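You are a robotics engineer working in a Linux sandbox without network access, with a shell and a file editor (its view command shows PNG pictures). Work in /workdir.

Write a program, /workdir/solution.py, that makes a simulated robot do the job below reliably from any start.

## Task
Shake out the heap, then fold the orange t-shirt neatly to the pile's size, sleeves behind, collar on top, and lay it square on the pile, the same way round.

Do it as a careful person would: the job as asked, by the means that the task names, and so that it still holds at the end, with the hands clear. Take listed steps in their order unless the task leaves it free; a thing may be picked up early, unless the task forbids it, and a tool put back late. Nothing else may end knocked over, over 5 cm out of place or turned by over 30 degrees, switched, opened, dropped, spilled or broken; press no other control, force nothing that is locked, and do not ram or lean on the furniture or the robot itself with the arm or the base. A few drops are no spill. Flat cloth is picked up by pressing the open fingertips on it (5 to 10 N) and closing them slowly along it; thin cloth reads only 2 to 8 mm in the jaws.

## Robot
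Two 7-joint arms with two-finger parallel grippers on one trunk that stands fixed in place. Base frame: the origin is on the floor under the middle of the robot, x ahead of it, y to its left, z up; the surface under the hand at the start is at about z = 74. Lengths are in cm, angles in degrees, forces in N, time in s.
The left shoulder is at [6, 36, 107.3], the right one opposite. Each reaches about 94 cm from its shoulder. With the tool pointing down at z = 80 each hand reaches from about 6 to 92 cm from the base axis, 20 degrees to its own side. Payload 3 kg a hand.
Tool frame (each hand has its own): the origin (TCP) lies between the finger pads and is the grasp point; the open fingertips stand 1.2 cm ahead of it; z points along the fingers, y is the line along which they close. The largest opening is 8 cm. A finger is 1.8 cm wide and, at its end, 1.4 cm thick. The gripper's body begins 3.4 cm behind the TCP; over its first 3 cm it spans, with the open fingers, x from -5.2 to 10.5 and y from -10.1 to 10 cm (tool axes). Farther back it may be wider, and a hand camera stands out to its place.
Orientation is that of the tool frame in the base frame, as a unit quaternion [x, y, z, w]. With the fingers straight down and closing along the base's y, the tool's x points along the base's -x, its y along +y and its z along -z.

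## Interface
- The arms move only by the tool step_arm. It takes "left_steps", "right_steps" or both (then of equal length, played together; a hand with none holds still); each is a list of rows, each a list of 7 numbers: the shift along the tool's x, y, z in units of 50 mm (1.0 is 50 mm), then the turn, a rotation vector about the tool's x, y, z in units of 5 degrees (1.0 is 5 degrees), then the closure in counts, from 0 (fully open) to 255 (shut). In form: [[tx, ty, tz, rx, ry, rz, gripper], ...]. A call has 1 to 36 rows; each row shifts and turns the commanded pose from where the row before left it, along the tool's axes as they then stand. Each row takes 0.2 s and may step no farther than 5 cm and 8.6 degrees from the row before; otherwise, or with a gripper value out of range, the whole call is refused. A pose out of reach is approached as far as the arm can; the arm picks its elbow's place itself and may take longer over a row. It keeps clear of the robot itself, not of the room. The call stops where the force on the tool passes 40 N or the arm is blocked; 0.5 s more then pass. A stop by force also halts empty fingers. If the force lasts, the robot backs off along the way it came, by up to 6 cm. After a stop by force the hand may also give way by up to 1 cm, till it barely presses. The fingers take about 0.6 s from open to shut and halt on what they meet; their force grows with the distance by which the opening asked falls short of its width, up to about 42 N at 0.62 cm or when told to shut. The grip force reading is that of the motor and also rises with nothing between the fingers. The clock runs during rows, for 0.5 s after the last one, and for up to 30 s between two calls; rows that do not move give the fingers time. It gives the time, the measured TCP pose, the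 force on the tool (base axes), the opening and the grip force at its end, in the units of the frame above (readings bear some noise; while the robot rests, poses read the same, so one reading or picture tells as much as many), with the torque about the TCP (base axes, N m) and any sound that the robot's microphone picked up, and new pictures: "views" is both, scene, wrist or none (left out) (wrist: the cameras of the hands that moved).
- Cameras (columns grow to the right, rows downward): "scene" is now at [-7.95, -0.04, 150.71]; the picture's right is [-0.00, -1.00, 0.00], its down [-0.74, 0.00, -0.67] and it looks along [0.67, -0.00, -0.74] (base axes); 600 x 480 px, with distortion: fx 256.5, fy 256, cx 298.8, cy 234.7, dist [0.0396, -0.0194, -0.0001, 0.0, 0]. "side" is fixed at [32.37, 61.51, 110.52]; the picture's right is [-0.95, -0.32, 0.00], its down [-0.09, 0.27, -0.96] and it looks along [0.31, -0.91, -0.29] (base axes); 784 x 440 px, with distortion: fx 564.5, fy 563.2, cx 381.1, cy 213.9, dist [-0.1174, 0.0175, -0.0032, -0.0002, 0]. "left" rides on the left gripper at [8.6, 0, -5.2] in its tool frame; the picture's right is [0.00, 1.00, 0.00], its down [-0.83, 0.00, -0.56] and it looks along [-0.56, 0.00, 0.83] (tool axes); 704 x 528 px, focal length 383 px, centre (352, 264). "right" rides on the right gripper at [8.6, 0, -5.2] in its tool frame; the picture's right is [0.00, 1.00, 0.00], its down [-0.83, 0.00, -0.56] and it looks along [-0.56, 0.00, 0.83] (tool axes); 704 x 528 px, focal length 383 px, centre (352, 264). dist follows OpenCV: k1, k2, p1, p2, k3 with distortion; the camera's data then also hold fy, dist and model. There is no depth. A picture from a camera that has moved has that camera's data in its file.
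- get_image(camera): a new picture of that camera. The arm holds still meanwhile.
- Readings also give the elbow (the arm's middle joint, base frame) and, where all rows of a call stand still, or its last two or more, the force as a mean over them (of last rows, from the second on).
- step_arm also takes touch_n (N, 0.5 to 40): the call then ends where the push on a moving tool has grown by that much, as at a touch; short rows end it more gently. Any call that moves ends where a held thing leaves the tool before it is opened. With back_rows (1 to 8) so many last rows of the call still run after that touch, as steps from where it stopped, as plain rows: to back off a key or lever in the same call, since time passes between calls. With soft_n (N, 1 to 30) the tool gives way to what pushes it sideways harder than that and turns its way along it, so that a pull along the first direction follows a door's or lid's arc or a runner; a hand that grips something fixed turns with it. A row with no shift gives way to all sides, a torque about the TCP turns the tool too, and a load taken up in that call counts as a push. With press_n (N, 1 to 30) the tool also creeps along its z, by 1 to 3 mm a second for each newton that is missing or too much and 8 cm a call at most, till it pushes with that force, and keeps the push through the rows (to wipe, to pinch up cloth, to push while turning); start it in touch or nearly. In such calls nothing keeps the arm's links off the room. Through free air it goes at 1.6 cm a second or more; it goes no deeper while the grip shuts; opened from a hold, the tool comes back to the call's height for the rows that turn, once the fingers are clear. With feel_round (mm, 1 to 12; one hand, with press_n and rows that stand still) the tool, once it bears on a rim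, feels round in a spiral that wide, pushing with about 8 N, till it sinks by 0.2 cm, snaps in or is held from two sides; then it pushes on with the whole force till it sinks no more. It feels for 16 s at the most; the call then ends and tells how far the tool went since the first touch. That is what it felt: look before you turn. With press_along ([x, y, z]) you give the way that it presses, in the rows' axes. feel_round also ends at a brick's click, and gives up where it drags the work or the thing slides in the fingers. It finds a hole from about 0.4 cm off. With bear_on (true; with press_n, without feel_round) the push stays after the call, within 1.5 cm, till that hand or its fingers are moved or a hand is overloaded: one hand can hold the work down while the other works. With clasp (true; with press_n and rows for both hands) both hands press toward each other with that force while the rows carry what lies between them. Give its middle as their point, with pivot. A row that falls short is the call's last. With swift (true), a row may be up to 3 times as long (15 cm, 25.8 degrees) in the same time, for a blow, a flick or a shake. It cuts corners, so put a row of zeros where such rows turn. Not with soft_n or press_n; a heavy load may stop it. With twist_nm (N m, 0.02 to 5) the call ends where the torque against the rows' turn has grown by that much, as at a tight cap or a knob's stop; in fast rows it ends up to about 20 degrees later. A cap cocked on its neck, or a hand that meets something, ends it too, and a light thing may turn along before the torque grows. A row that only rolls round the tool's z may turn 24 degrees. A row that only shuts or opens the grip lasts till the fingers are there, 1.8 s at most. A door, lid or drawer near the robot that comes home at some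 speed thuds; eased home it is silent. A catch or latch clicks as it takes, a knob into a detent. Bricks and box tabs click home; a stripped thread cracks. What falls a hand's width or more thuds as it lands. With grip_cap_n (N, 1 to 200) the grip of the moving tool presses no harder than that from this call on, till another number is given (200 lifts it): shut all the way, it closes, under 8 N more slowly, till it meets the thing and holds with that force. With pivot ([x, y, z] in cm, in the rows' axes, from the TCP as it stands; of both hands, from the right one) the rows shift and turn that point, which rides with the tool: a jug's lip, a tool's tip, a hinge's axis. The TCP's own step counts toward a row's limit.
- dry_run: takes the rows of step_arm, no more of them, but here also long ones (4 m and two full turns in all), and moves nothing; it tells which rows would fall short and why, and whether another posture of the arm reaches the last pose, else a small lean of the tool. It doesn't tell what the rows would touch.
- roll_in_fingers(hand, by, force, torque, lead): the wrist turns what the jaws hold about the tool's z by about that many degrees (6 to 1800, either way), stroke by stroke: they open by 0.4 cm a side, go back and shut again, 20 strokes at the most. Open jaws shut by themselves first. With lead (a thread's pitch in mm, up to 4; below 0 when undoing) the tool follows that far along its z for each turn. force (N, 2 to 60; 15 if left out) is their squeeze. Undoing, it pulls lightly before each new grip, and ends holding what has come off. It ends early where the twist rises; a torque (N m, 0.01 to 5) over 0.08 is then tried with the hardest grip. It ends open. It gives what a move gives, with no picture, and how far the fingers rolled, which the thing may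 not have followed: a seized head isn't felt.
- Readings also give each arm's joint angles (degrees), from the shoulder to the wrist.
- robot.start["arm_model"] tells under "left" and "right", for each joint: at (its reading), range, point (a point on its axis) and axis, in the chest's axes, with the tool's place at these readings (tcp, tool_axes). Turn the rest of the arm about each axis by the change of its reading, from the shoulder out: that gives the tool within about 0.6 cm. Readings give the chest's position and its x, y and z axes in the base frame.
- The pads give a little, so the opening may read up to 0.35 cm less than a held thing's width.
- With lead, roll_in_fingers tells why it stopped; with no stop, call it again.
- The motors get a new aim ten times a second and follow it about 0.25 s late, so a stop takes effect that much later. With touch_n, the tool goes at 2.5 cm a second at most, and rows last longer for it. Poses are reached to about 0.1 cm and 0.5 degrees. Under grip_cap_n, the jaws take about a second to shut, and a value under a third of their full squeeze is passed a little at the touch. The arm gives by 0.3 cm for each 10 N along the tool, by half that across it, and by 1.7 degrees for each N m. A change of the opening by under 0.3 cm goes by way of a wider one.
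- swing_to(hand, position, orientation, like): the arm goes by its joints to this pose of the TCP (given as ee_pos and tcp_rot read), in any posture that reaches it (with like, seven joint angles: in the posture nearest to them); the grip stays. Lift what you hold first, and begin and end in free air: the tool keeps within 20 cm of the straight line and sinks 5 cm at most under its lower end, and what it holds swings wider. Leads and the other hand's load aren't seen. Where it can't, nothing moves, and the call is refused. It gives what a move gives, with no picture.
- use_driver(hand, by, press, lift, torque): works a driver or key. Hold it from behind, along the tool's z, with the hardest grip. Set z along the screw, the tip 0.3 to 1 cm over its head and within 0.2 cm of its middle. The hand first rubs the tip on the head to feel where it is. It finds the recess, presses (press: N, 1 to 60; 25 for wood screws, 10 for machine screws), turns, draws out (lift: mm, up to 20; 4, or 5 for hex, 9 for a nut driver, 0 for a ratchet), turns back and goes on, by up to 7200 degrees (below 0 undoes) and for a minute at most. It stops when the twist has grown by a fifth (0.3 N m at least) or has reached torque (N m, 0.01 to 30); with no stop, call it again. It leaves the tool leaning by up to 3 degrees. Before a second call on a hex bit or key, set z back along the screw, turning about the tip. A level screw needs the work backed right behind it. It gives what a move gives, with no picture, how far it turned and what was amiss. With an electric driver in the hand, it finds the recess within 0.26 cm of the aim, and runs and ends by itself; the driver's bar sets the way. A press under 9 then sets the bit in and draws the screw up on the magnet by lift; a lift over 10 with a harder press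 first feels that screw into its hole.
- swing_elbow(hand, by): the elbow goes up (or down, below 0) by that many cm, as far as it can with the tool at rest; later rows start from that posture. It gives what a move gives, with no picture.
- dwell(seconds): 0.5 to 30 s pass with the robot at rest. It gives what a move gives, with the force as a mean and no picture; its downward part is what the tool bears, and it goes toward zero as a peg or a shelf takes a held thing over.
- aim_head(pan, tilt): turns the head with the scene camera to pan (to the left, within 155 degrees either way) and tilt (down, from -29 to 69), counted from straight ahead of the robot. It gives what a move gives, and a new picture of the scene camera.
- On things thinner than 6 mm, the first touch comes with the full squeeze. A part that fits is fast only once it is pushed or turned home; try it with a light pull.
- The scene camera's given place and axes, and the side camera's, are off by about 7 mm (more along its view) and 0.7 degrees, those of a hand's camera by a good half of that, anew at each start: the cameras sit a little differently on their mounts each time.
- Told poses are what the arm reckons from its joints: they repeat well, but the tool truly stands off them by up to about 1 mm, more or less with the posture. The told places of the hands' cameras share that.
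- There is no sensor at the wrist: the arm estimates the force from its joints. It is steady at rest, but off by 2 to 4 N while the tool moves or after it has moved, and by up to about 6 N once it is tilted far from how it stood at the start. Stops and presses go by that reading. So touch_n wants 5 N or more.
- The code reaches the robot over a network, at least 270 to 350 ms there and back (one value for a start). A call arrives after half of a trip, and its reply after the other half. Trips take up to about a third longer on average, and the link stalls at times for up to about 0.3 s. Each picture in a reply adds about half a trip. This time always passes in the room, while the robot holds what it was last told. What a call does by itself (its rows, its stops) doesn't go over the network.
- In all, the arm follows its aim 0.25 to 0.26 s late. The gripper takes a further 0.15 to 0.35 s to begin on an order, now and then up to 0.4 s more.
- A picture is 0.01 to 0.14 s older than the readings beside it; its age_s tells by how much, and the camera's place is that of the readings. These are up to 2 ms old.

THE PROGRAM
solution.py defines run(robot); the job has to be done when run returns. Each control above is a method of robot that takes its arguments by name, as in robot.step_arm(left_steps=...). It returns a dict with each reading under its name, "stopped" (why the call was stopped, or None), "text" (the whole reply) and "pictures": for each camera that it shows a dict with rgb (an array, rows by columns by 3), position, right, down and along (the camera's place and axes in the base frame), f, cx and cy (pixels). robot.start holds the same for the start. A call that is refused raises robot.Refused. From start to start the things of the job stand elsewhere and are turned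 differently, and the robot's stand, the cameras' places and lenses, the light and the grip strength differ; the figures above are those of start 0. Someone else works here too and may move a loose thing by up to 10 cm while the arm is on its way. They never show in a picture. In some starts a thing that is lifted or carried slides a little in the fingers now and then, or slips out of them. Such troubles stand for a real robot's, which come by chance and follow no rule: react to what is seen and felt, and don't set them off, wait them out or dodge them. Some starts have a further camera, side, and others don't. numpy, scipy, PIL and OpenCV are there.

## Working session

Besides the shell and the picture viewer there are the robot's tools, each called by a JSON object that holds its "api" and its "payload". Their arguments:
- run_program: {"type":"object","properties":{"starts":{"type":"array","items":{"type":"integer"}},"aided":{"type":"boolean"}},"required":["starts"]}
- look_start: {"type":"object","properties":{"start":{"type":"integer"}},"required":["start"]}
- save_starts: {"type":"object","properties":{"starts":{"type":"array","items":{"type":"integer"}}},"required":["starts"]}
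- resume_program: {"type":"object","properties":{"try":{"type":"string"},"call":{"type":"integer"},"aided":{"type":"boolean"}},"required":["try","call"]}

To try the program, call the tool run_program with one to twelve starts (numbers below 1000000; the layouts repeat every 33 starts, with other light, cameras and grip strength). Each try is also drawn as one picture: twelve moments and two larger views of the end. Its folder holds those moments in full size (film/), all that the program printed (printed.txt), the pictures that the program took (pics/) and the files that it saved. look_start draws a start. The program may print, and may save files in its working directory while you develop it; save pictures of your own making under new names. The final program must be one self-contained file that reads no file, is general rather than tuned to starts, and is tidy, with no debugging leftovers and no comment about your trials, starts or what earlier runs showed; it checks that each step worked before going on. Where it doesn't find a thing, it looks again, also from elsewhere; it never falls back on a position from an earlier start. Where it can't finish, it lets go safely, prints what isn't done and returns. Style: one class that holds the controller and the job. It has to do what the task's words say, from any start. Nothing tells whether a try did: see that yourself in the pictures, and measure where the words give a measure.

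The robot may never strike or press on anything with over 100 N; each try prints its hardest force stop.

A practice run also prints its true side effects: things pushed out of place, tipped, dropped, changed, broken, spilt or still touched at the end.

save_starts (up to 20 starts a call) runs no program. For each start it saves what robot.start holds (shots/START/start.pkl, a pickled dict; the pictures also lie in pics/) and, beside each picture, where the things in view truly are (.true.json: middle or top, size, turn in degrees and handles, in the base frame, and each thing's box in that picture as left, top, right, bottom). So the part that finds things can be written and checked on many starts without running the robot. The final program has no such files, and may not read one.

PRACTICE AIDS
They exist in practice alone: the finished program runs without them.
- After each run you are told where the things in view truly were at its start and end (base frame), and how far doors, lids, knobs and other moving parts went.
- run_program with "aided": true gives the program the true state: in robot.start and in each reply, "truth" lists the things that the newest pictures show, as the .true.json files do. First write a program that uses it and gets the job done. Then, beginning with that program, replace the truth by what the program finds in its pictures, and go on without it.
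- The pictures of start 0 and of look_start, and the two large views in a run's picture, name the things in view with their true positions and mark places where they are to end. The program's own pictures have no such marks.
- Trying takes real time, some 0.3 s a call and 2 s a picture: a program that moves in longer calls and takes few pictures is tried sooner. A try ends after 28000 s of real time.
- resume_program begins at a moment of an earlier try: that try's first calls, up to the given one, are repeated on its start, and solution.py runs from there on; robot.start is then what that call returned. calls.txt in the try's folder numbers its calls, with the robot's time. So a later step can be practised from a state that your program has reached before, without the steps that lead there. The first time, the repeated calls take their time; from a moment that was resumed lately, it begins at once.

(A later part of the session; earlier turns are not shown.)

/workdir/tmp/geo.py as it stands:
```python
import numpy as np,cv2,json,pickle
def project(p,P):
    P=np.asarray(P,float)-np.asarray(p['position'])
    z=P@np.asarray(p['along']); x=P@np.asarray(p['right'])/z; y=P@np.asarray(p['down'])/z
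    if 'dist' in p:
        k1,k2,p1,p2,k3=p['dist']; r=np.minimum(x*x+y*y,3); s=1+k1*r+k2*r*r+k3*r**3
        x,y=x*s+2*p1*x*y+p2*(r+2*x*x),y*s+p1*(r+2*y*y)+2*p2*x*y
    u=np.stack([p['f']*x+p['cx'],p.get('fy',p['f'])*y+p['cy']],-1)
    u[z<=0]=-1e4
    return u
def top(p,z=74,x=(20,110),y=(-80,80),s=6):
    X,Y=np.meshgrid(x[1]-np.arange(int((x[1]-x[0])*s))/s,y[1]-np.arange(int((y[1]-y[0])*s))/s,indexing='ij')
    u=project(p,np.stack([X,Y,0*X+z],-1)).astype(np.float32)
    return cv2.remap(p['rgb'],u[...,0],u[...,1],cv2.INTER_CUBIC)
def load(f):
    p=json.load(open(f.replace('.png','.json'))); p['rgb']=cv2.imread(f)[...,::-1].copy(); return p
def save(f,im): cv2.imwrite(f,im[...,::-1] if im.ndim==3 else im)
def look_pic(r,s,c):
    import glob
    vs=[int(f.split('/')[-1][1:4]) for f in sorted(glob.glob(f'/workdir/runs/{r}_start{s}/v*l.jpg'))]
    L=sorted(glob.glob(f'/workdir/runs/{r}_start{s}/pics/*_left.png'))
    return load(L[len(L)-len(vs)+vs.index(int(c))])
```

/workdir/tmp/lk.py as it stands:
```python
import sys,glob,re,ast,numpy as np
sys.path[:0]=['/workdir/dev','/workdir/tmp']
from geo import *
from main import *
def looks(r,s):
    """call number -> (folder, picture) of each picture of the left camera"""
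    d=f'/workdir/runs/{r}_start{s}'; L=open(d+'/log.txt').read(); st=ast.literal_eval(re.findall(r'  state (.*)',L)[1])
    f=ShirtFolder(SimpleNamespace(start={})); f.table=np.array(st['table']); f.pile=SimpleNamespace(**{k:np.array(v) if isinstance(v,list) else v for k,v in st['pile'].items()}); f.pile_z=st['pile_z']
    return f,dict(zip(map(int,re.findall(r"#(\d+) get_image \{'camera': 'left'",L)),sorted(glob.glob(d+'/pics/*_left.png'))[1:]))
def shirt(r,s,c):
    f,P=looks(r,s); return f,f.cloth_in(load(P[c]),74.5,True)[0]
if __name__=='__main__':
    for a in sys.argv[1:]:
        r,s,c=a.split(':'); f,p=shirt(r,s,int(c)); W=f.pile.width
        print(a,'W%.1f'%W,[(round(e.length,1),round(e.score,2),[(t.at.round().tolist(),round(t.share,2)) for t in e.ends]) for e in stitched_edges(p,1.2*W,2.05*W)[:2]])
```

```bash
cd /workdir; sed -n 330,640p dev/main.py
```

```text
def grip_at(hand, at, yaw, slack=0):
    """A waypoint that sets both fingertips on a point of the table, or None if out of reach."""
    for turn in sorted(range(-slack, slack + 1, 15), key=abs):
        for angle in (8, 0, 16, -8, 24, -16, 32, -21):
            lean = angle * direction(yaw + turn + 180)
            if abs(yaw + turn - easy_yaw(hand, at)) < 150 and in_reach(hand, at, TABLE_Z + 1, lean):
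                return dict(at=at, yaw=yaw + turn, lean=lean)
    return None


def grips_at(points, closing=None, slack=0):
    """Shares two points out between the hands so that the arms keep apart, or gives None.

    The fingers close across the line between the points, or along the `closing` direction.
    """
    best, best_room = None, 8.0
    for order in permutations((0, 1)):
        line = nearest_turn(heading(points[order[0]] - points[order[1]]), 90, 360)
        grips, arms = {}, []
        for hand, k, yaw in zip(HANDS, order, (line - 180, line)):
            if closing is not None:
                yaw = nearest_turn(heading(closing) + 90, yaw - 5 * np.sign(SHOULDER[hand][1]))
            grips[hand] = grip_at(hand, points[k], yaw, slack)
            arms.append(np.linspace(SHOULDER[hand][:2], points[k]))
        room = np.linalg.norm(arms[0][:, None] - arms[1], axis=2).min()
        if all(grips.values()) and 5 < line < 155 and room > best_room:
            best, best_room = grips, room
    return best


def hem_grips(hem):
    edge = unit(hem[1].at - hem[0].at)
    points = [end.at + 0.8 * left_of(edge) + inset * edge for end, inset in zip(hem, (2, -2))]
    return grips_at(points, left_of(edge), 90)


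def corner_pairs(tips):
    """Grips for pairs of corners that are far apart and were not both just held, the best first."""
    pairs = [(one.rating + other.rating + 0.015 * gap, (one, other)) for one, other in combinations(tips, 2)
             if (gap := np.linalg.norm(one.at - other.at)) > 25 and not (one.times_held and other.times_held)]
    return [grips for _, pair in sorted(pairs, key=lambda rated: -rated[0])
            if (grips := grips_at([tip.at + 2 * tip.inward for tip in pair], slack=90))]


def row_between(start, end):
    before, after = orientation(start[3], start[4:6]), orientation(end[3], end[4:6])
    shift = before.inv().apply(end[:3] - start[:3]) / 5
    turn = (before.inv() * after).as_rotvec(degrees=True) / 5
    return [*np.round(np.r_[shift, turn], 6).tolist(), round(255 * (1 - float(end[6]) / 8))]


class ShirtFolder:
    """Drives both arms through the job. A step that fails raises RuntimeError."""

    def __init__(self, robot):
        self.robot = robot
        self.readings = robot.start
        self.opening = dict.fromkeys(HANDS, 8.0)
        self.camera_error = dict.fromkeys(HANDS, np.zeros(2))
        self.table = self.pile = self.pile_z = self.near_x = None

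    @property
    def work_y(self):
        """The middle of the free part of the table, to the left of the pile."""
        return min(max(self.pile.centre[1] + 45, 12), self.table[1, 1] - 29)

    @property
    def fold_width(self):
        """Between the side folds; less than the pile's width, since the folded shirt spreads."""
        return self.pile.width - 0.5

    # Moving

    def pose(self, hand):
        """x, y, z, yaw, the lean's x and y, and the opening."""
        tool = Rot.from_quat(self.readings[hand + "_tcp_rot"])
        fingers = tool.apply([0, 0, 1])
        lean = unit(fingers[:2]) * np.degrees(np.arctan2(np.hypot(*fingers[:2]), -fingers[2]))
        yaw = -(orientation(0, lean).inv() * tool).as_rotvec(degrees=True)[2]
        place = np.array(self.readings[hand + "_ee_pos"])
        return np.r_[place, nearest_turn(yaw, easy_yaw(hand, place[:2]), 360), lean, self.opening[hand]]

    def move(self, *legs, pace=4.5, **options):
        """Goes through legs {hand: waypoint}. What a waypoint doesn't name stays as it is."""
        tracks = {hand: [self.pose(hand)] for leg in legs for hand in leg}
        for leg in legs:
            goals, count = {hand: track[-1].copy() for hand, track in tracks.items()}, 1
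            for hand, waypoint in leg.items():
                for name in PARTS.keys() & waypoint.keys():
                    goals[hand][PARTS[name]] = waypoint[name]
                goals[hand][:3] += waypoint.get("by", 0)
                goals[hand][2] = max(goals[hand][2], lowest_height(goals[hand][3], goals[hand][4:6]))
                change = goals[hand] - tracks[hand][-1]
                needed = max(np.linalg.norm(change[:3]) / pace, np.linalg.norm(change[3:6]) / 7.4)
                count = max(count, waypoint.get("rows", 1), int(np.ceil(needed)))
            for hand, track in tracks.items():
                steps = np.linspace(track[-1], goals[hand], count + 1)[1:]
                if "rows" not in leg.get(hand, {}):
                    steps[:, 6] = goals[hand][6]
                track.extend(steps)
        rows = {hand: list(map(row_between, track, track[1:])) for hand, track in tracks.items()}
        for first in range(0, max(map(len, rows.values())), 36):
            self.readings = self.robot.step_arm(
                **{hand + "_steps": rows[hand][first:first + 36] for hand in rows}, **options)
            aims = {hand: track[:first + 37][-1] for hand, track in tracks.items()}
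            self.opening.update({hand: aim[6] for hand, aim in aims.items()})
            stopped = self.readings["stopped"]
            if stopped and "touch_n" in options and "left the tool" not in stopped:
                return
            if stopped:
                raise RuntimeError(stopped)
            miss = max(np.linalg.norm(self.pose(hand)[:3] - aim[:3]) for hand, aim in aims.items())
            if miss > 3 and "press_n" not in options:
                raise RuntimeError("a hand did not get to its place")

    def swing(self, hand, at, z, yaw, lean):
        """Goes through free air into the posture that keeps the elbow upright."""
        if np.abs(self.pose(hand)[:6] - np.r_[at, z, yaw, lean]).max() < 1:
            return
        mirror, bearing = -np.sign(SHOULDER[hand][1]), heading(at - SHOULDER[hand][:2])
        upright = np.array([mirror * bearing, 10, 0, 120, 0, 55, mirror * (bearing - yaw)])
        try:
            self.readings = self.robot.swing_to(
                hand=hand, position=np.r_[at, z].tolist(), like=upright.tolist(),
                orientation=orientation(yaw, lean).as_quat().tolist())
        except self.robot.Refused:
            self.move({hand: dict(at=at, z=z, yaw=yaw, lean=lean)})
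        if self.readings["stopped"]:
            raise RuntimeError(self.readings["stopped"])

    def park(self, hand):
        y = self.work_y + 42 if hand == "left" else max(self.pile.centre[1] - 5, self.table[0, 1] + 24)
        self.swing(hand, (50, y), TABLE_Z + 28, easy_yaw(hand, (50, y)), (0, 0))

    def touch(self, grips, width, clear):
        """Sets the fingertips, `width` apart, down at {hand: waypoint}, feeling from `clear` over the table.

        Two hands come together in a move of its own, so that the elbows make way far from the wall.
        """
        if not grips or not all(grips.values()):
            raise RuntimeError("the cloth lies out of reach")
        for hand in set(HANDS) - set(grips):
            self.park(hand)
        above = {hand: dict(grip, z=TABLE_Z + clear + 7, opening=width) for hand, grip in grips.items()}
        if len(grips) == 2:
            self.move({hand: dict(above[hand], by=(0, aside, 2)) for hand, aside in zip(HANDS, (8, -8))})
        self.move(above, {hand: dict(z=TABLE_Z + clear) for hand in grips})
        self.move({hand: dict(z=TABLE_Z + 0.6) for hand in grips}, pace=0.36, touch_n=5.5)

    def pinch(self, grips, width=4.0, clear=4.5, full=0):
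        """Pinches the cloth up. A hand that holds less than `full` bites again, wider."""
        self.touch(grips, width, clear)
        self.close(grips)
        for wider in (1.5, 2.5):
            if thin := [hand for hand in grips if self.readings[hand + "_finger_gap"] < full]:
                with suppress(RuntimeError):
                    self.move({hand: dict(opening=min(width + wider, 8), rows=4) for hand in thin})
                self.close(thin)
        self.check_hold(grips)

    def close(self, hands):
        """Presses the fingertips on the cloth and closes them along it, till they squeeze."""
        for _ in range(3):
            with suppress(RuntimeError):
                self.move({hand: dict(by=(0, 0, -0.02), rows=3) for hand in hands},
                          {hand: dict(by=(0, 0, -0.06), opening=0, rows=2) for hand in hands}, press_n=7)
                break
        self.move({hand: dict(by=(0, 0, 0.2), rows=2) for hand in hands},
                  {hand: dict(rows=2) for hand in hands})
        stalled = [hand for hand in hands if self.readings[hand + "_gripper_force"] < 17]
        if stalled:
            self.move({hand: dict(opening=self.readings[hand + "_finger_gap"] + 0.1) for hand in stalled},
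                      {hand: dict(opening=0) for hand in stalled}, {hand: dict(rows=2) for hand in stalled})

    def holds(self, hand):
        return self.readings[hand + "_finger_gap"] > EMPTY_GAP and self.readings[hand + "_gripper_force"] > 5

    def check_hold(self, hands):
        if not all(map(self.holds, hands)):
            raise RuntimeError("the cloth is not in the fingers")

    def let_go(self, hands, away=(0, 0)):
        """Opens the fingers, strokes the pinched edge flat along `away` and rises."""
        stroke, rise, aside = {}, {}, {}
        for hand in hands:
            pose = self.pose(hand)
            end = pose[:2] + np.multiply(away, 4.5)
            stroke[hand], rise[hand] = (spot(hand, end, pose[2] + up, pose[4:6], rows=4) for up in (0.3, 7))
            apart = 10 * np.sign(SHOULDER[hand][1]) * (len(hands) - 1)
            aside[hand] = spot(hand, np.array([min(pose[0] + 10, 70), pose[1] + apart]),
                               max(pose[2] + 7, TABLE_Z + 18))
        self.move({hand: dict(opening=2.0) for hand in hands}, {hand: dict(rows=2) for hand in hands},
                  stroke, rise, aside)

    def shake(self, hands):
        stroke = np.array([-7, 0, -7])
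        strokes = [{hand: dict(by=way * stroke) for hand in hands} for way in (1, 0, -1, 0)]
        self.move(*strokes * 2, pace=12, swift=True)
        self.check_hold(hands)

    def span(self):
        return float(np.linalg.norm(self.pose("left")[:2] - self.pose("right")[:2]))

    def abreast(self, middle, z, span, lean=(0, 0), share=1.0):
        """A leg that carries the hands, `span` apart, that share of the way to side by side."""
        poses = [self.pose(hand) for hand in HANDS]
        line = nearest_turn(heading(poses[0] - poses[1]), 90, 360)
        turn = share * (90 - line)
        middle = np.multiply(share, middle) + (1 - share) * (poses[0] + poses[1])[:2] / 2
        return {hand: spot(hand, middle + side * span * direction(line + turn), z, lean, yaw=pose[3] + turn)
                for hand, pose, side in zip(HANDS, poses, (0.5, -0.5))}

    def lift(self, drop):
        """Raises what both hands hold till it hangs free, `drop` long, before the robot."""
        self.move({hand: dict(by=(0, 0, 6)) for hand in HANDS},
                  *[self.abreast((58, self.work_y), TABLE_Z + (drop + 9) * share ** 0.5, self.span(), share=share)
                    for share in (0.25, 0.5, 0.75, 1)])
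        self.check_hold(HANDS)

    def lay_down(self, drop, span, slant=0):
        """Draws what hangs from both hands out towards the robot. Gives the places where they let go.

        The fingers lean forward, which keeps the wrists away from the shelf over the table's back.
        """
        y = self.work_y - slant
        sideways = abs(y) + SHOULDER["left"][1] - span / 2
        far = min(self.near_x + 42, SHOULDER["left"][0] + np.sqrt(88 ** 2 - sideways ** 2))
        self.move(self.abreast((far, y), TABLE_Z + drop + 2, span, (20, 0)),
                  self.abreast((far - 8, y), TABLE_Z + drop - 4, span, (16, 0)),
                  self.abreast((self.near_x, self.work_y), TABLE_Z + 2.6, span, (16, 0)))
        self.check_hold(HANDS)
        places = {hand: self.pose(hand)[:2] for hand in HANDS}
        self.let_go(HANDS, (-1, 0))
        return places

    # Looking

    def picture_from(self, hand, at, turn=0):
        """A picture from a hand's camera, looking straight down on a point."""
        yaw = VIEW_YAW[hand] + turn
        side = direction(yaw + 180)
        self.park("right" if hand == "left" else "left")
        if self.opening[hand] < 8:
            self.move({hand: dict(opening=8.0)})
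        self.swing(hand, at - 4.2 * side, TABLE_Z + 44, yaw, CAMERA_PITCH * side)
        picture = self.robot.get_image(camera=hand)["pictures"][hand]
        return {**picture, "position": picture["position"] - np.r_[self.camera_error[hand], 0]}

    def cloth_in(self, picture, z, without_pile=False):
        """The patches of cloth that a picture shows on the table."""
        image = top_view(picture, z)
        cloth, pale = cloth_masks(image)
        allowed = cv2.rectangle(np.zeros_like(cloth), *to_pixels(self.table).astype(int).tolist(), 1, -1)
        if without_pile:
            box = cv2.boxPoints((self.pile.centre, (self.pile.length + 5, self.pile.width + 5),
                                 heading(self.pile.axis)))
            eye = picture["position"]
            top = eye[:2] + (box - eye[:2]) * (eye[2] - z) / (eye[2] - self.pile_z)
            cv2.fillConvexPoly(allowed, cv2.convexHull(to_pixels([*box, *top]).astype(np.int32)), 0)
        found = patches(cloth & allowed, 60)
        for patch in found:
            patch.image = image
            patch.face_up = np.count_nonzero(pale & cv2.erode(patch.mask, disc(2))) > 6 * SCALE ** 2
        return found

    def patch_at(self, picture, at, z):
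        found = self.cloth_in(picture, z)
        if not found:
            raise RuntimeError("no cloth is in view")
        return min(found, key=lambda patch: np.linalg.norm(patch.centre - at))

    def calibrate(self, hand, over, cloth, turn):
        """Finds a camera's mounting error: it turns with the camera, while the cloth stays."""
        turned, plain = (self.patch_at(self.picture_from(hand, over, angle), cloth,
                                       TABLE_Z).centre for angle in (turn, 0))
        rotation = np.array([direction(turn), direction(turn + 90)]).T
        error = np.linalg.solve(np.eye(2) - rotation, plain - turned)
        if np.linalg.norm(error) < 2:
            self.camera_error[hand] = self.camera_error[hand] + error

    def survey(self):
        """Finds the table, the heap and the pile, and calibrates the hands' cameras on them."""
        picture = self.robot.get_image(camera="scene")["pictures"]["scene"]
        for pan in (0, -20, 20, 0):
            self.table = table_bounds(top_view(picture, TABLE_Z))
            found = [frame_of(patch, 0) for patch in self.cloth_in(picture, TABLE_Z + 3)[:2]]
            if len(found) == 2:
                break
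            self.move({hand: spot(hand, SHOULDER[hand][:2] + (40, 0), TABLE_Z + 45) for hand in HANDS})
            picture = self.robot.aim_head(pan=pan, tilt=48)["pictures"]["scene"]
        else:
            raise RuntimeError("the heap and the pile are not in view")
        heap, self.pile = sorted(found, key=lambda frame: frame.fill)
        self.near_x = max(self.table[0, 0] + 8, 40)
        self.calibrate("right", self.pile.centre, self.pile.centre, -60)
        self.feel_pile()
        self.calibrate("left", np.array([56, max(heap.centre[1], 5)]), heap.centre, -90)

    def feel_pile(self):
        """Feels the pile's height, and then measures the pile at that height."""
        touched = self.pile.centre
        self.move({"right": dict(at=touched, z=TABLE_Z + 10, lean=(0, 0), opening=3.0)})
        self.move({"right": dict(z=TABLE_Z + 2)}, pace=0.25, touch_n=6)
        self.pile_z = self.pose("right")[2] - FINGERTIP
        self.move({"right": dict(by=(0, 0, 4))})
        self.find_pile()
        if np.linalg.norm(self.pile.centre - touched) > 6:
            raise RuntimeError("the pile is not where the fingers felt for it")

    def view_pile(self, z):
```

```bash
cd /workdir; sed -n 640,946p dev/main.py
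```

```text
    def view_pile(self, z):
        return self.patch_at(self.picture_from("right", self.pile.centre), self.pile.centre, z)

    def find_pile(self):
        """Measures the pile; its axis points towards the collar."""
        patch = self.view_pile(self.pile_z - 1.5)
        frames = [frame_of(patch, near) for near in (0, 90, 180, 270)]
        if frames[0].fill < 0.85:
            raise RuntimeError("the pile's outline is not clear")
        self.pile = max((frame for frame in frames if frame.length >= frame.width), key=lambda frame: frame.notch)

    def look(self):
        """The shirt on the table beside the pile, or None."""
        for shift in (-5, 15, -25):
            picture = self.picture_from("left", np.array([57, np.clip(self.work_y + shift, 5, 36)]))
            for shirt in self.cloth_in(picture, TABLE_Z + 0.5, without_pile=True):
                if shirt.area > 0.5 * self.pile.area:
                    return shirt
        return None

    # Shaking out

    def draw_out(self, hand):
        """Shakes the shirt out from one hand and draws it out on the table."""
        start = np.array([55, self.work_y - 22])
        end = start + (4, 46) if hand == "left" else np.array([50, 26])
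        self.move({hand: spot(hand, self.pose(hand)[:2], TABLE_Z + (26 if hand == "left" else 50))},
                  {hand: spot(hand, start + (0, 12), TABLE_Z + 56)})
        self.shake([hand])
        self.move({hand: spot(hand, start, TABLE_Z + 42, yaw=-25 if hand == "left" else 60)},
                  {hand: spot(hand, end, TABLE_Z + 4)})
        self.let_go([hand])

    def lift_by_corner(self, tips):
        for hand, tip in product(HANDS, tips):
            yaw = nearest_turn(heading(tip.inward) + 90, easy_yaw(hand, tip.at))
            if grip := grip_at(hand, tip.at + 2 * tip.inward, yaw, 90):
                self.pinch({hand: grip}, clear=7)
                return self.draw_out(hand)
        raise RuntimeError("the shirt lies out of reach")

    def fetch(self):
        """Brings the shirt back from close by the pile, or else from its top."""
        beside = self.cloth_in(self.picture_from("right", self.pile.centre), TABLE_Z + 1, without_pile=True)
        for at in [patch.centre for patch in beside] + [self.pile.centre - 4 * self.pile.axis]:
            try:
                self.pinch({"right": grip_at("right", at, 160, 60)}, width=6, clear=13)
                break
            except RuntimeError as setback:
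                self.recover(setback)
        else:
            raise RuntimeError("the shirt is not to be found")
        self.draw_out("right")
        self.find_pile()

    def shake_out(self, grips, drop, slant=0):
        """Stretches and shakes the shirt between two corners, and draws it out on the table."""
        self.pinch(grips)
        self.lift(drop)
        middle, z = (58, self.work_y), TABLE_Z + drop + 9
        self.move(self.abreast(middle, z, 56), pace=1, touch_n=5)
        span = self.span() - 1.5
        self.move(self.abreast(middle, z, span))
        self.shake(HANDS)
        return self.lay_down(drop, span, slant)

    def shake_by_hem(self, grips):
        """Lays the shirt out from its hem, and combs the hem, which curls back, flat again."""
        self.shake_out(grips, 2.25 * self.pile.width)
        for hand, side in (("right", 0), ("right", -0.5), ("left", 0.5)):
            end = np.array([self.near_x - 5, self.work_y + side * self.pile.width])
            if comb := grip_at(hand, end, 0, 45):
                self.touch({hand: dict(comb, at=end + (10, 0))}, width=8, clear=3.5)
                self.move({hand: dict(by=(0, 0, 0.5))}, {hand: comb},
                          {hand: spot(hand, end, TABLE_Z + 8, comb["lean"])}, pace=1.5)

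    def spread(self):
        """Shakes the shirt out till it lies flat, hem towards the robot, and gives its measures."""
        let_go_at, seen, allowed_flaw = [], [], 2.0
        for _ in range(14):
            if not (shirt := self.look()):
                self.fetch()
                continue
            hem, flat = find_hem(shirt, self.pile.width)
            if seen and flat and flat.axes[0, 0] > 0.95:
                if flat.flaw < allowed_flaw:
                    return flat
                allowed_flaw = min(allowed_flaw + 0.4, 3.2)
            tips, let_go_at = rated_corners(shirt, self.pile.width, let_go_at), []
            repeats = sum(overlap(shirt.mask, mask) > 0.82 for mask in seen)
            seen.append(shirt.mask)
            try:
                if hem and (flat or len(seen) > 1) and repeats < 3 and (grips := hem_grips(hem)):
                    self.shake_by_hem(grips)
                elif pairs := corner_pairs(tips)[repeats:]:
                    for hand, at in self.shake_out(pairs[0], 1.9 * self.pile.width, slant=7).items():
                        held = min(tips, key=lambda tip: np.linalg.norm(tip.at - pairs[0][hand]["at"]))
                        let_go_at.append((at, held))
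                else:
                    tips.sort(key=lambda tip: tip.share - 0.1 * tip.seam + 0.01 * tip.at[0])
                    self.lift_by_corner(tips[repeats:] + tips)
            except RuntimeError as setback:
                self.recover(setback)
        raise RuntimeError("the shirt would not come flat")

    # Folding

    def fold_first_side(self, shirt, shake):
        """Lifts the shirt by one fold line and lays it on its other face, so that this side falls on top."""
        side = shirt.collar + self.fold_width / 2 - 0.1
        shoulder = shirt.along[np.abs(shirt.across - side) < 0.6].max()
        hem, top = shirt.origin + np.array([(2.4, side), (shoulder - 2.4, side)]) @ shirt.axes
        line = heading(top - hem)
        self.pinch({"left": grip_at("left", top, line - 180, 30), "right": grip_at("right", hem, line, 30)},
                   full=0.245)
        drop = 1.85 * self.pile.width
        self.lift(drop - 4 + 4 * shake)
        if shake:
            self.shake(HANDS)
        self.lay_down(drop, self.span() + 0.5)

    def fold_second_side(self, strip):
        """Takes the hem's corner and the cuff over in a flat arch, so that the collar is in the middle."""
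        width = np.clip(2 * strip.collar, self.fold_width - 0.2, self.fold_width + 0.4)
        cuff = np.where(strip.along > strip.length / 2, strip.across, 0).argmax()
        points = np.array([(strip.along[cuff], strip.across[cuff] - 1.2), (1.7, strip.hem_width - 1)])
        way = -strip.axes[1]
        travel = dict(zip(HANDS, 2 * (points[:, 1] - width) - (2.7, 1.4)))
        self.pinch(grips_at(strip.origin + points @ strip.axes, way, 45))
        starts = {hand: self.pose(hand) for hand in HANDS}
        self.move(*[{hand: spot(hand, start[:2] + share * travel[hand] * way,
                                start[2] + 1.8 * share + np.sin(angle) * min(0.36 * travel[hand], 8),
                                start[4:6] - way * 24 * angle / np.pi) for hand, start in starts.items()}
                    for angle in np.linspace(0, np.pi, 9)[1:] for share in [(1 - np.cos(angle)) / 2]], pace=2.5)
        self.check_hold(HANDS)
        self.let_go(HANDS, way)

    def fold_in_half(self, strip):
        """Lays the hem on the shoulders. The hands are close together, so the wrists lean apart."""
        way, away = strip.axes
        at = {"left": strip.origin + (1.2, strip.hem_width - 2.5) @ strip.axes,
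              "right": strip.origin + (1.2, 2.5) @ strip.axes}
        yaw = {"left": heading(away) - 180, "right": heading(away)}
        apart = {"left": -17 * away, "right": 17 * away}
        self.pinch({hand: spot(hand, at[hand], TABLE_Z + 1, apart[hand] - 5 * way, yaw=yaw[hand]) for hand in HANDS})
        short_of_collar = np.clip(2 * self.pile.length - strip.length + 2.4, 2.9, 3.6)
        travel = strip.length - short_of_collar - 7
        pull = np.clip(at["right"][1] + travel - 25, 0, 15)
        end = travel - pull
        trail = {"left": 20 * way, "right": -8 * way}
        self.move(*[{hand: spot(hand, at[hand] + along * way, TABLE_Z + z, apart[hand] - share * trail[hand])
                     for hand in HANDS}
                    for along, z, share in ((0, 8, 0), (-pull, 14, 0), (end - 18, 16, 0.5), (end - 5, 10, 1),
                                            (end, 4.5, 1))], pace=2.5)
        self.check_hold(HANDS)
        self.let_go(HANDS, way)

    def misfit(self, strip, length, width):
        """By how much the shirt is off these sizes; no plain rectangle with both sides in is far off."""
        errors = [strip.length - length, strip.hem_width - width, strip.waist_width - width]
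        if width < self.fold_width + 2.2:
            errors += [strip.frame.width - width, 0 if strip.frame.fill > 0.88 else np.inf]
        return np.abs(errors).max()

    def look_at_fold(self):
        if not (shirt := self.look()):
            raise RuntimeError("the shirt is not in view")
        return measure_strip(shirt)

    def fold_to(self, step, strip, length):
        """Makes one fold and measures it. Tries again where the shirt has stayed as it was."""
        before = strip.length, strip.hem_width
        for _ in range(3):
            try:
                step(strip)
            except RuntimeError as setback:
                self.recover(setback)
            strip = self.look_at_fold()
            if self.misfit(strip, length, self.fold_width) < 2.2:
                return strip
            if self.misfit(strip, *before) > 2.2:
                break
        raise RuntimeError("a fold came out uneven")

    def fold(self, flat):
        """Folds both sides onto the back and then the hem up. Gives the frame of the packet."""
        strip, face_up = flat, flat.face_up
        width = (flat.hem_width + self.fold_width) / 2
        for lifts in range(6):
            self.fold_first_side(strip, shake=lifts > 0)
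            length, strip = strip.length, self.look_at_fold()
            face_up = strip.face_up or not face_up
            misfit, off_centre = self.misfit(strip, length, width), abs(strip.collar - self.fold_width / 2)
            sleeve_shows = strip.across.max() > strip.waist_width + 4
            if misfit < 2.2 and off_centre < 1.3 + 0.1 * lifts and sleeve_shows and not face_up:
                strip = self.fold_to(self.fold_second_side, strip, strip.length)
                return self.fold_to(self.fold_in_half, strip, self.pile.length).frame
            if max(misfit, off_centre) > 3.8:
                break
        raise RuntimeError("the first fold came out uneven")

    # Stacking

    def lay_on_pile(self, packet):
        """Hangs the packet from its fold and draws it over the pile, which turns it face up."""
        self.find_pile()
        way, top, drop = self.pile.axis, self.pile_z, packet.length - 4.5
        grip = packet.centre - (packet.length / 2 - 4.4) * packet.axis
        end = self.pile.centre - (packet.length / 2 - 7.6) * way
        yaw = nearest_turn(heading(packet.axis) - 90, 30)
        self.swing("right", grip, TABLE_Z + 18, yaw, (0, 0))
        self.pinch({"right": dict(at=grip, yaw=yaw, lean=(0, 0))}, width=8, clear=6, full=0.65)
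        self.move({"right": spot("right", grip, TABLE_Z + 12)},
                  {"right": spot("right", grip, top + drop + 3)}, pace=2.5)
        self.check_hold(["right"])
        yaw = nearest_turn(yaw + heading(-way) - heading(packet.axis), easy_yaw("right", end), 360)

        def over(ahead, height, lean=0):
            return {"right": spot("right", end + ahead * way, top + height, lean * way, yaw=yaw)}

        self.move(over(drop + 5, drop + 3), over(drop + 7, drop - 3.5), pace=3)
        self.check_hold(["right"])
        self.move(over(drop - 5, drop - 6), over(5, 6, 12), over(0, 4.2, 18), pace=2)
        self.move({"right": dict(opening=8.0)}, {"right": dict(rows=2)})
        self.move(over(-12, 3.6), over(-12, 15), pace=2)

    def rub_pile(self, start, width, push, twist=0, **stroke):
        """Sets the fingertips, `width` apart, on the shirt on the pile and makes a stroke with a light push."""
        yaw = nearest_turn(heading(self.pile.axis), 30)
        if self.pose("right")[2] > self.pile_z + 12:
            self.swing("right", start, self.pile_z + 16, yaw, (0, 0))
        self.touch({"right": dict(at=start, yaw=yaw, lean=(0, 0))}, width, clear=self.pile_z + 7 - TABLE_Z)
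        with suppress(RuntimeError):
            self.move({"right": dict(stroke, by=(0, 0, -0.01), yaw=yaw + twist, rows=6)}, {"right": dict(rows=2)},
                      pace=0.4, press_n=push)
        self.move({"right": dict(z=self.pile_z + 10)})

    def smooth(self):
        """Spreads the fingers on the shirt, which presses out the creases of the grip."""
        for along, width, push in ((5.5, 2.5, 3), (4, 4, 3), (-7.5, 5, 8)):
            self.rub_pile(self.pile.centre + along * self.pile.axis, width, push, opening=8.0)

    def square_up(self, tolerance):
        """Slides the shirt under the fingertips till it lies square on the pile, and checks that it is neat.

        Mapped at the shirt's height, the bare pile would look smaller than it is.
        """
        pile = self.pile
        axes, size = np.array([pile.axis, left_of(pile.axis)]), np.array([pile.length, pile.width])
        for allowed in (1.3, 1.4, 1.5, 2.0):
            shirt = self.view_pile(self.pile_z + 1.5)
            low, high = np.percentile((shirt.outline - pile.centre) @ axes.T, [1, 99], axis=0)
            overhang = np.max(np.array([-low, high]) - size / 2)
            turn = heading(axes @ frame_of(shirt, heading(pile.axis)).axis)
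            if not shirt.face_up or shirt.area < 0.9 * pile.area or overhang > 3.2:
                break
            if overhang < allowed and abs(turn) < 3.5 * allowed:
                if untidiness(shirt, pile) < tolerance:
                    return
                break
            way = -unit(low + high)
            end = pile.centre + (way * (6, 2.5)) @ axes
            self.rub_pile(end - (1.1 * way - 0.65 * (low + high)) @ axes, 8, 7, twist=-1.5 * turn, at=end)
        raise RuntimeError("the shirt does not lie neat and square on the pile")

    # The job

    def recover(self, setback):
        """Puts down on the table whatever is still held, and takes the hands up."""
        print("Setback:", setback)
        holding = [hand for hand in HANDS
                   if self.opening[hand] == 0 and self.readings[hand + "_finger_gap"] > EMPTY_GAP]
        if holding:
            poses = {hand: self.pose(hand) for hand in holding}
            shift = (self.near_x + 10, self.work_y) - np.mean(list(poses.values()), axis=0)[:2]
            if max(pose[2] for pose in poses.values()) > TABLE_Z + 8:
                with suppress(RuntimeError, self.robot.Refused):
                    self.move(*[{hand: spot(hand, pose[:2] + shift, z or pose[2]) for hand, pose in poses.items()}
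                                for z in (None, TABLE_Z + 8)])
        for hand in HANDS[::-1]:
            with suppress(RuntimeError, self.robot.Refused):
                self.move({hand: dict(by=(0, 0, 0.5))})
            with suppress(RuntimeError, self.robot.Refused):
                self.let_go([hand])

    def run(self):
        surveyed, undone = False, "the shirt is not shaken out, folded or on the pile"
        for attempt in range(6):
            try:
                if not surveyed:
                    self.survey()
                    surveyed = True
                flat = self.spread()
                undone = "the shirt is not folded neatly, nor on the pile"
                packet = self.fold(flat)
                undone = "the folded shirt does not lie neatly on the pile"
                self.lay_on_pile(packet)
                self.smooth()
                self.square_up(tolerance=1 + 0.06 * attempt)
                return
            except (RuntimeError, ValueError, self.robot.Refused) as setback:
                self.recover(setback)
        print("Not done:", undone)


def run(robot):
    ShirtFolder(robot).run()
```

```bash
cd /workdir; ls runs | tail -30; cat tmp/cfin.py; cat tmp/sq.py
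```

```text
038_start131
038_start138
038_start141
038_start153
039_start1001
039_start10016
039_start20000
039_start2002
039_start3003
039_start30030
039_start4007
039_start5013
039_start6027
039_start7004
039_start8026
039_start9028
040_start29
040_start8026
041_start15
041_start17
041_start19
041_start2
041_start21
041_start24
041_start29
041_start4
041_start6
041_start7
041_start8
041_start9
import sys,glob,re,numpy as np,cv2
sys.path[:0]=['/workdir/dev','/workdir/tmp']
from geo import *
from main import *
tiles=[]
for d in sorted(glob.glob(f'/workdir/runs/{sys.argv[1]}_start*'),key=lambda d:int(d.split('start')[1])):
    P=sorted(glob.glob(d+'/pics/*_right.png')); bare,fin=load(P[-2]),load(P[-1]); 
    def near(p,z):
        im=top_view(p,z); q=min(patches(cloth_masks(im)[0],100),key=lambda q:np.linalg.norm(q.centre-np.array(p['position'][:2]))); return im,q
    bare=load(P[3]); _,b=near(bare,77.6); im,f=near(fin,80.6)
    B=max((frame_of(b,n) for n in (0,90,180,270)),key=lambda F:(F.length>=F.width,F.notch)); F=frame_of(f,heading(B.axis))
    ax=np.array([B.axis,left_of(B.axis)]); lo,hi=np.percentile((f.outline-B.centre)@ax.T,[0,100],axis=0)
    print(d.split('/')[-1],len(P),'pile %.1f x %.1f'%(B.length,B.width),'shirt %.1f x %.1f'%(F.length,F.width),'off',((F.centre-B.centre)@ax.T).round(1),'rot %.1f'%(heading(F.axis)-heading(B.axis)),'fill %.2f'%F.fill,'edges',np.r_[-lo-(B.length/2,B.width/2),hi-(B.length/2,B.width/2)].round(1))
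    S=14;n=460
    g=(np.indices((n,n)).transpose(1,2,0)-n/2)/S; pts=B.centre-g@ax
    t=colours_at(fin,np.dstack([pts,np.full((n,n),80.6)])).copy()
    cv2.rectangle(t,(int(n/2-B.width/2*S),int(n/2-B.length/2*S)),(int(n/2+B.width/2*S),int(n/2+B.length/2*S)),(0,0,255),1)
    cv2.putText(t,d.split('start')[1],(5,22),0,.8,(255,255,255),2); tiles.append(t)
while len(tiles)%4: tiles.append(tiles[0]*0)
cv2.imwrite('m.png',np.vstack([np.hstack(tiles[i:i+4]) for i in range(0,len(tiles),4)])[...,::-1])
# sq.py RUN:start ... : last three looks and the views on the pile
from lk import *
rows=[]
for a in sys.argv[1:]:
    r,s=a.split(':'); d=f'/workdir/runs/{r}_start{s}'; T=[]
    for f,z,S in [(f,74.5,S) for f,S in zip(sorted(glob.glob(d+'/pics/*_left.png'))[-3:],(5.5,5.5,10))]+[(f,80.6,10) for f in sorted(glob.glob(d+'/pics/*_right.png'))[5:][-3:]]:
        p=load(f)
        if z<80: c=min(patches(cloth_masks(top_view(p,z))[0],200),key=lambda q:np.linalg.norm(q.centre-np.array(p['position'][:2]))).centre
        else: b=load(sorted(glob.glob(d+'/pics/*_right.png'))[3]); c=min(patches(cloth_masks(top_view(b,77.6))[0],200),key=lambda q:np.linalg.norm(q.centre-np.array(b['position'][:2]))).centre
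        n=300; g=(np.indices((n,n)).transpose(1,2,0)-n/2)/S
        t=colours_at(p,np.dstack([c-g,np.full((n,n),z)])).copy(); cv2.putText(t,s+' '+f.split('/')[-1][:5],(3,14),0,.45,(255,255,255),1); T.append(t)
    while len(T)<6:T.append(T[0]*0)
    rows.append(np.hstack(T))
cv2.imwrite('m.png',np.vstack(rows)[...,::-1])
```

```bash
cd /workdir/tmp; python3 cfin.py 041; cp m.png m041.png; python3 sq.py 041:7 041:9 041:15 041:6 041:19
```

```text
041_start2 15 pile 22.9 x 19.0 shirt 24.4 x 19.6 off [0.1 0.2] rot -4.0 fill 0.89 edges [0.7 0.1 0.6 1.2]
041_start4 11 pile 22.4 x 18.7 shirt 22.8 x 19.4 off [-0.1 -0.9] rot 0.5 fill 0.92 edges [ 0.3  1.3  0.2 -0.5]
041_start6 10 pile 22.4 x 18.7 shirt 23.5 x 18.8 off [ 0.4 -0.3] rot 4.2 fill 0.91 edges [ 0.1  0.9  1.4 -0.3]
041_start7 13 pile 22.5 x 18.7 shirt 23.9 x 18.8 off [ 0.3 -0.2] rot 0.2 fill 0.92 edges [ 0.4  0.3  1.2 -0.1]
041_start8 11 pile 22.3 x 18.6 shirt 23.2 x 19.1 off [ 0.1 -0.3] rot -3.9 fill 0.91 edges [0.3 0.7 1.  0.6]
041_start9 12 pile 22.7 x 18.7 shirt 23.4 x 19.1 off [0.1 0. ] rot 2.1 fill 0.93 edges [0.2 0.3 0.8 0.3]
041_start15 13 pile 22.4 x 18.5 shirt 25.0 x 20.7 off [-0.  -0.1] rot 0.4 fill 0.87 edges [1.3 1.2 1.4 1. ]
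041_start17 12 pile 22.4 x 18.6 shirt 24.0 x 18.7 off [0.2 0.2] rot 1.6 fill 0.90 edges [0.6 0.  1.  0.3]
041_start19 13 pile 21.8 x 18.1 shirt 25.0 x 19.6 off [ 2.3 -1.1] rot 2.8 fill 0.81 edges [-0.6  1.7  4.  -0.5]
041_start21 12 pile 22.4 x 19.1 shirt 23.5 x 19.2 off [-0.1  0.1] rot -0.3 fill 0.90 edges [ 0.6 -0.1  0.5  0.2]
041_start24 11 pile 22.3 x 18.5 shirt 24.6 x 18.7 off [0.3 0.4] rot -2.8 fill 0.88 edges [ 0.9 -0.1  1.3  1. ]
041_start29 9 pile 22.9 x 19.1 shirt 21.4 x 18.0 off [ 0.  -0.1] rot -0.1 fill 0.93 edges [-0.7 -0.4 -0.6 -0.7]
```

View /workdir/tmp/m041.png

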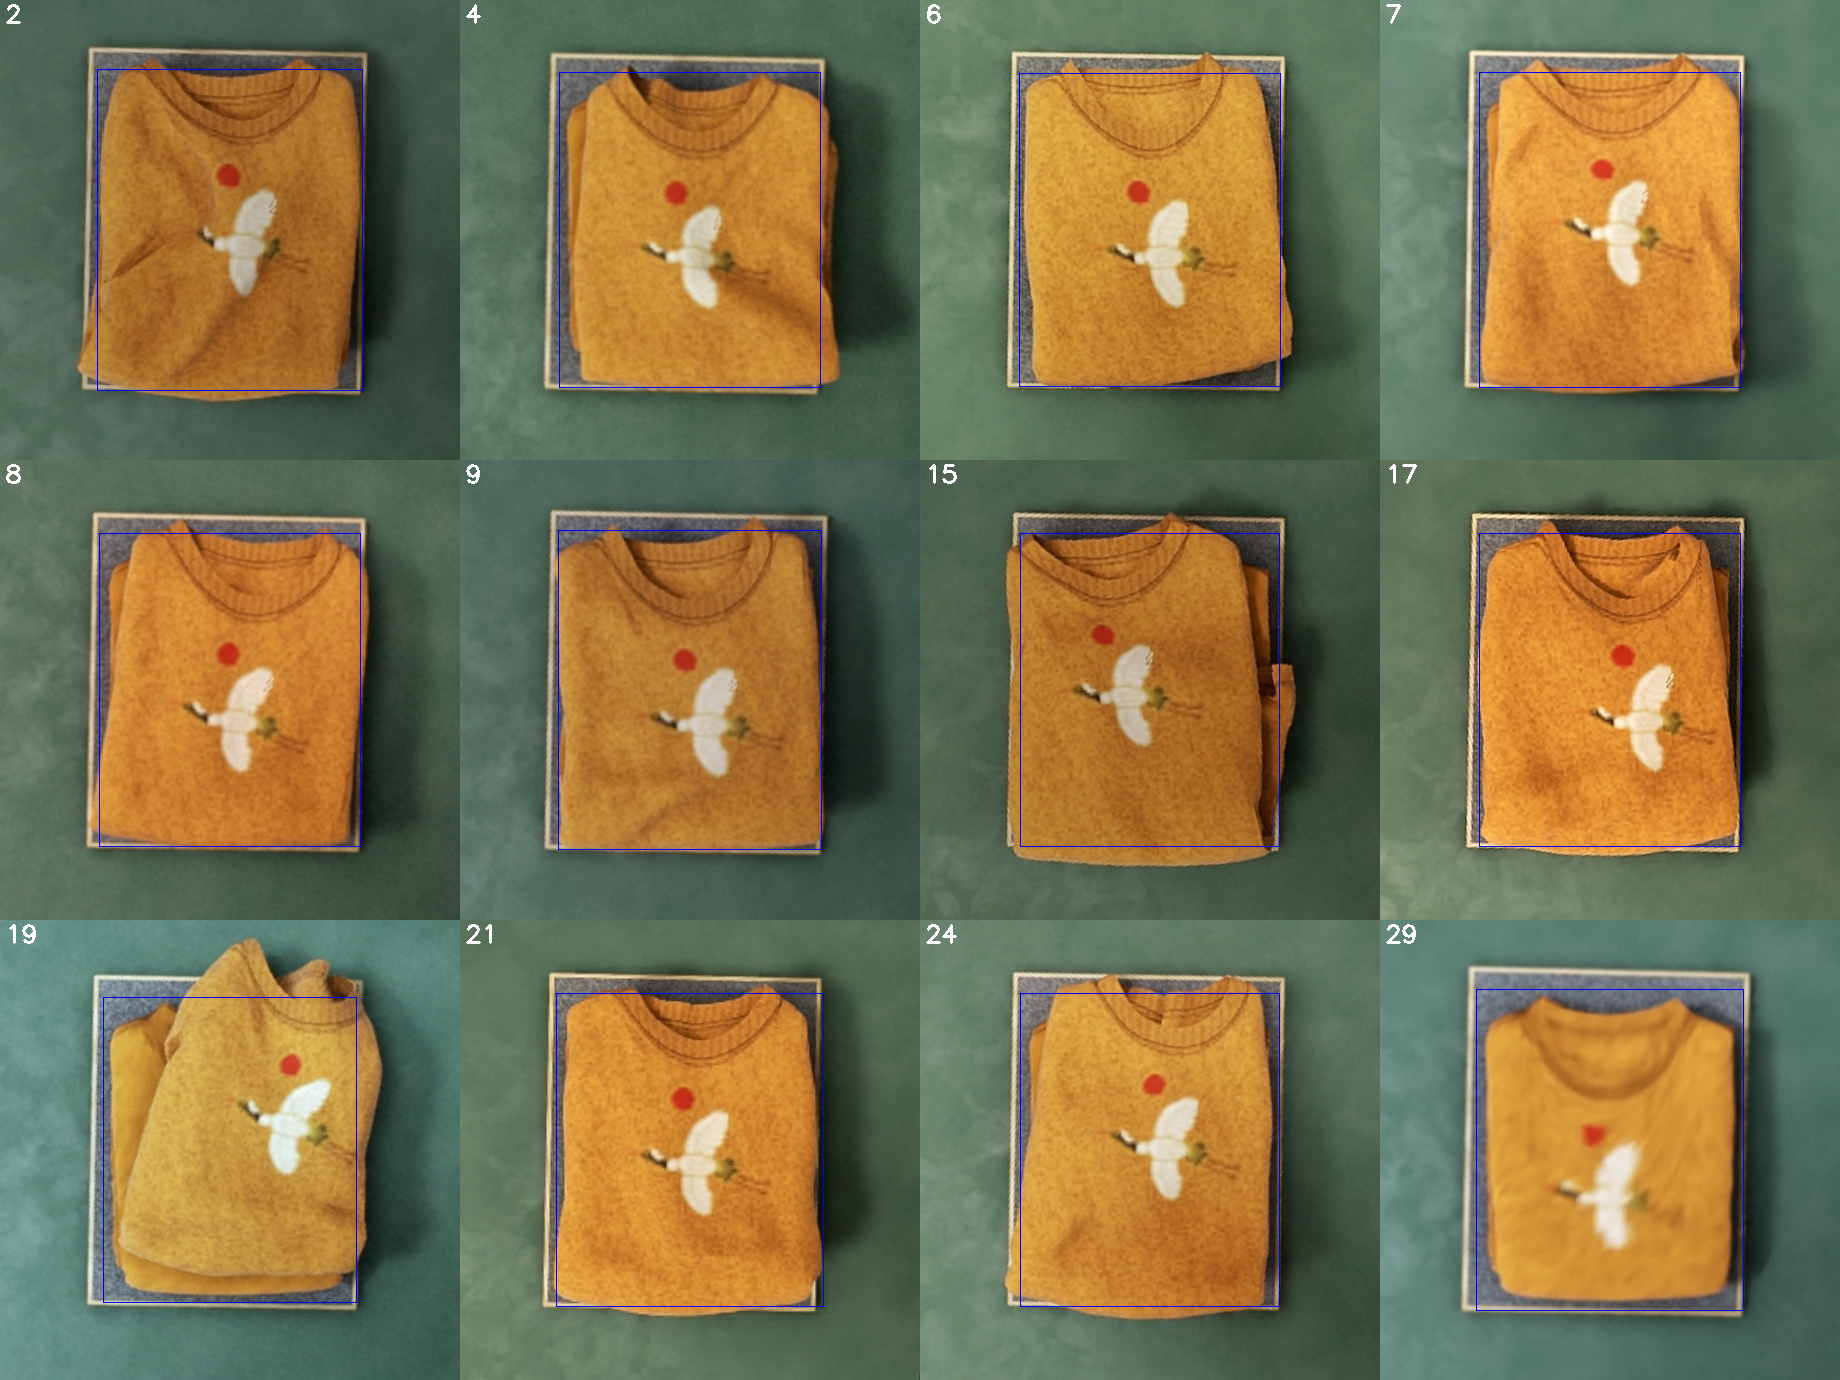

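```bash
cd /workdir; cp dev/main.py dev/main_v37.py; cp dev/main.py solution.py; awk 'length>120' solution.py; python3 -m pyflakes solution.py 2>/dev/null; python3 -c "import solution"
```

```text
(no output)
```

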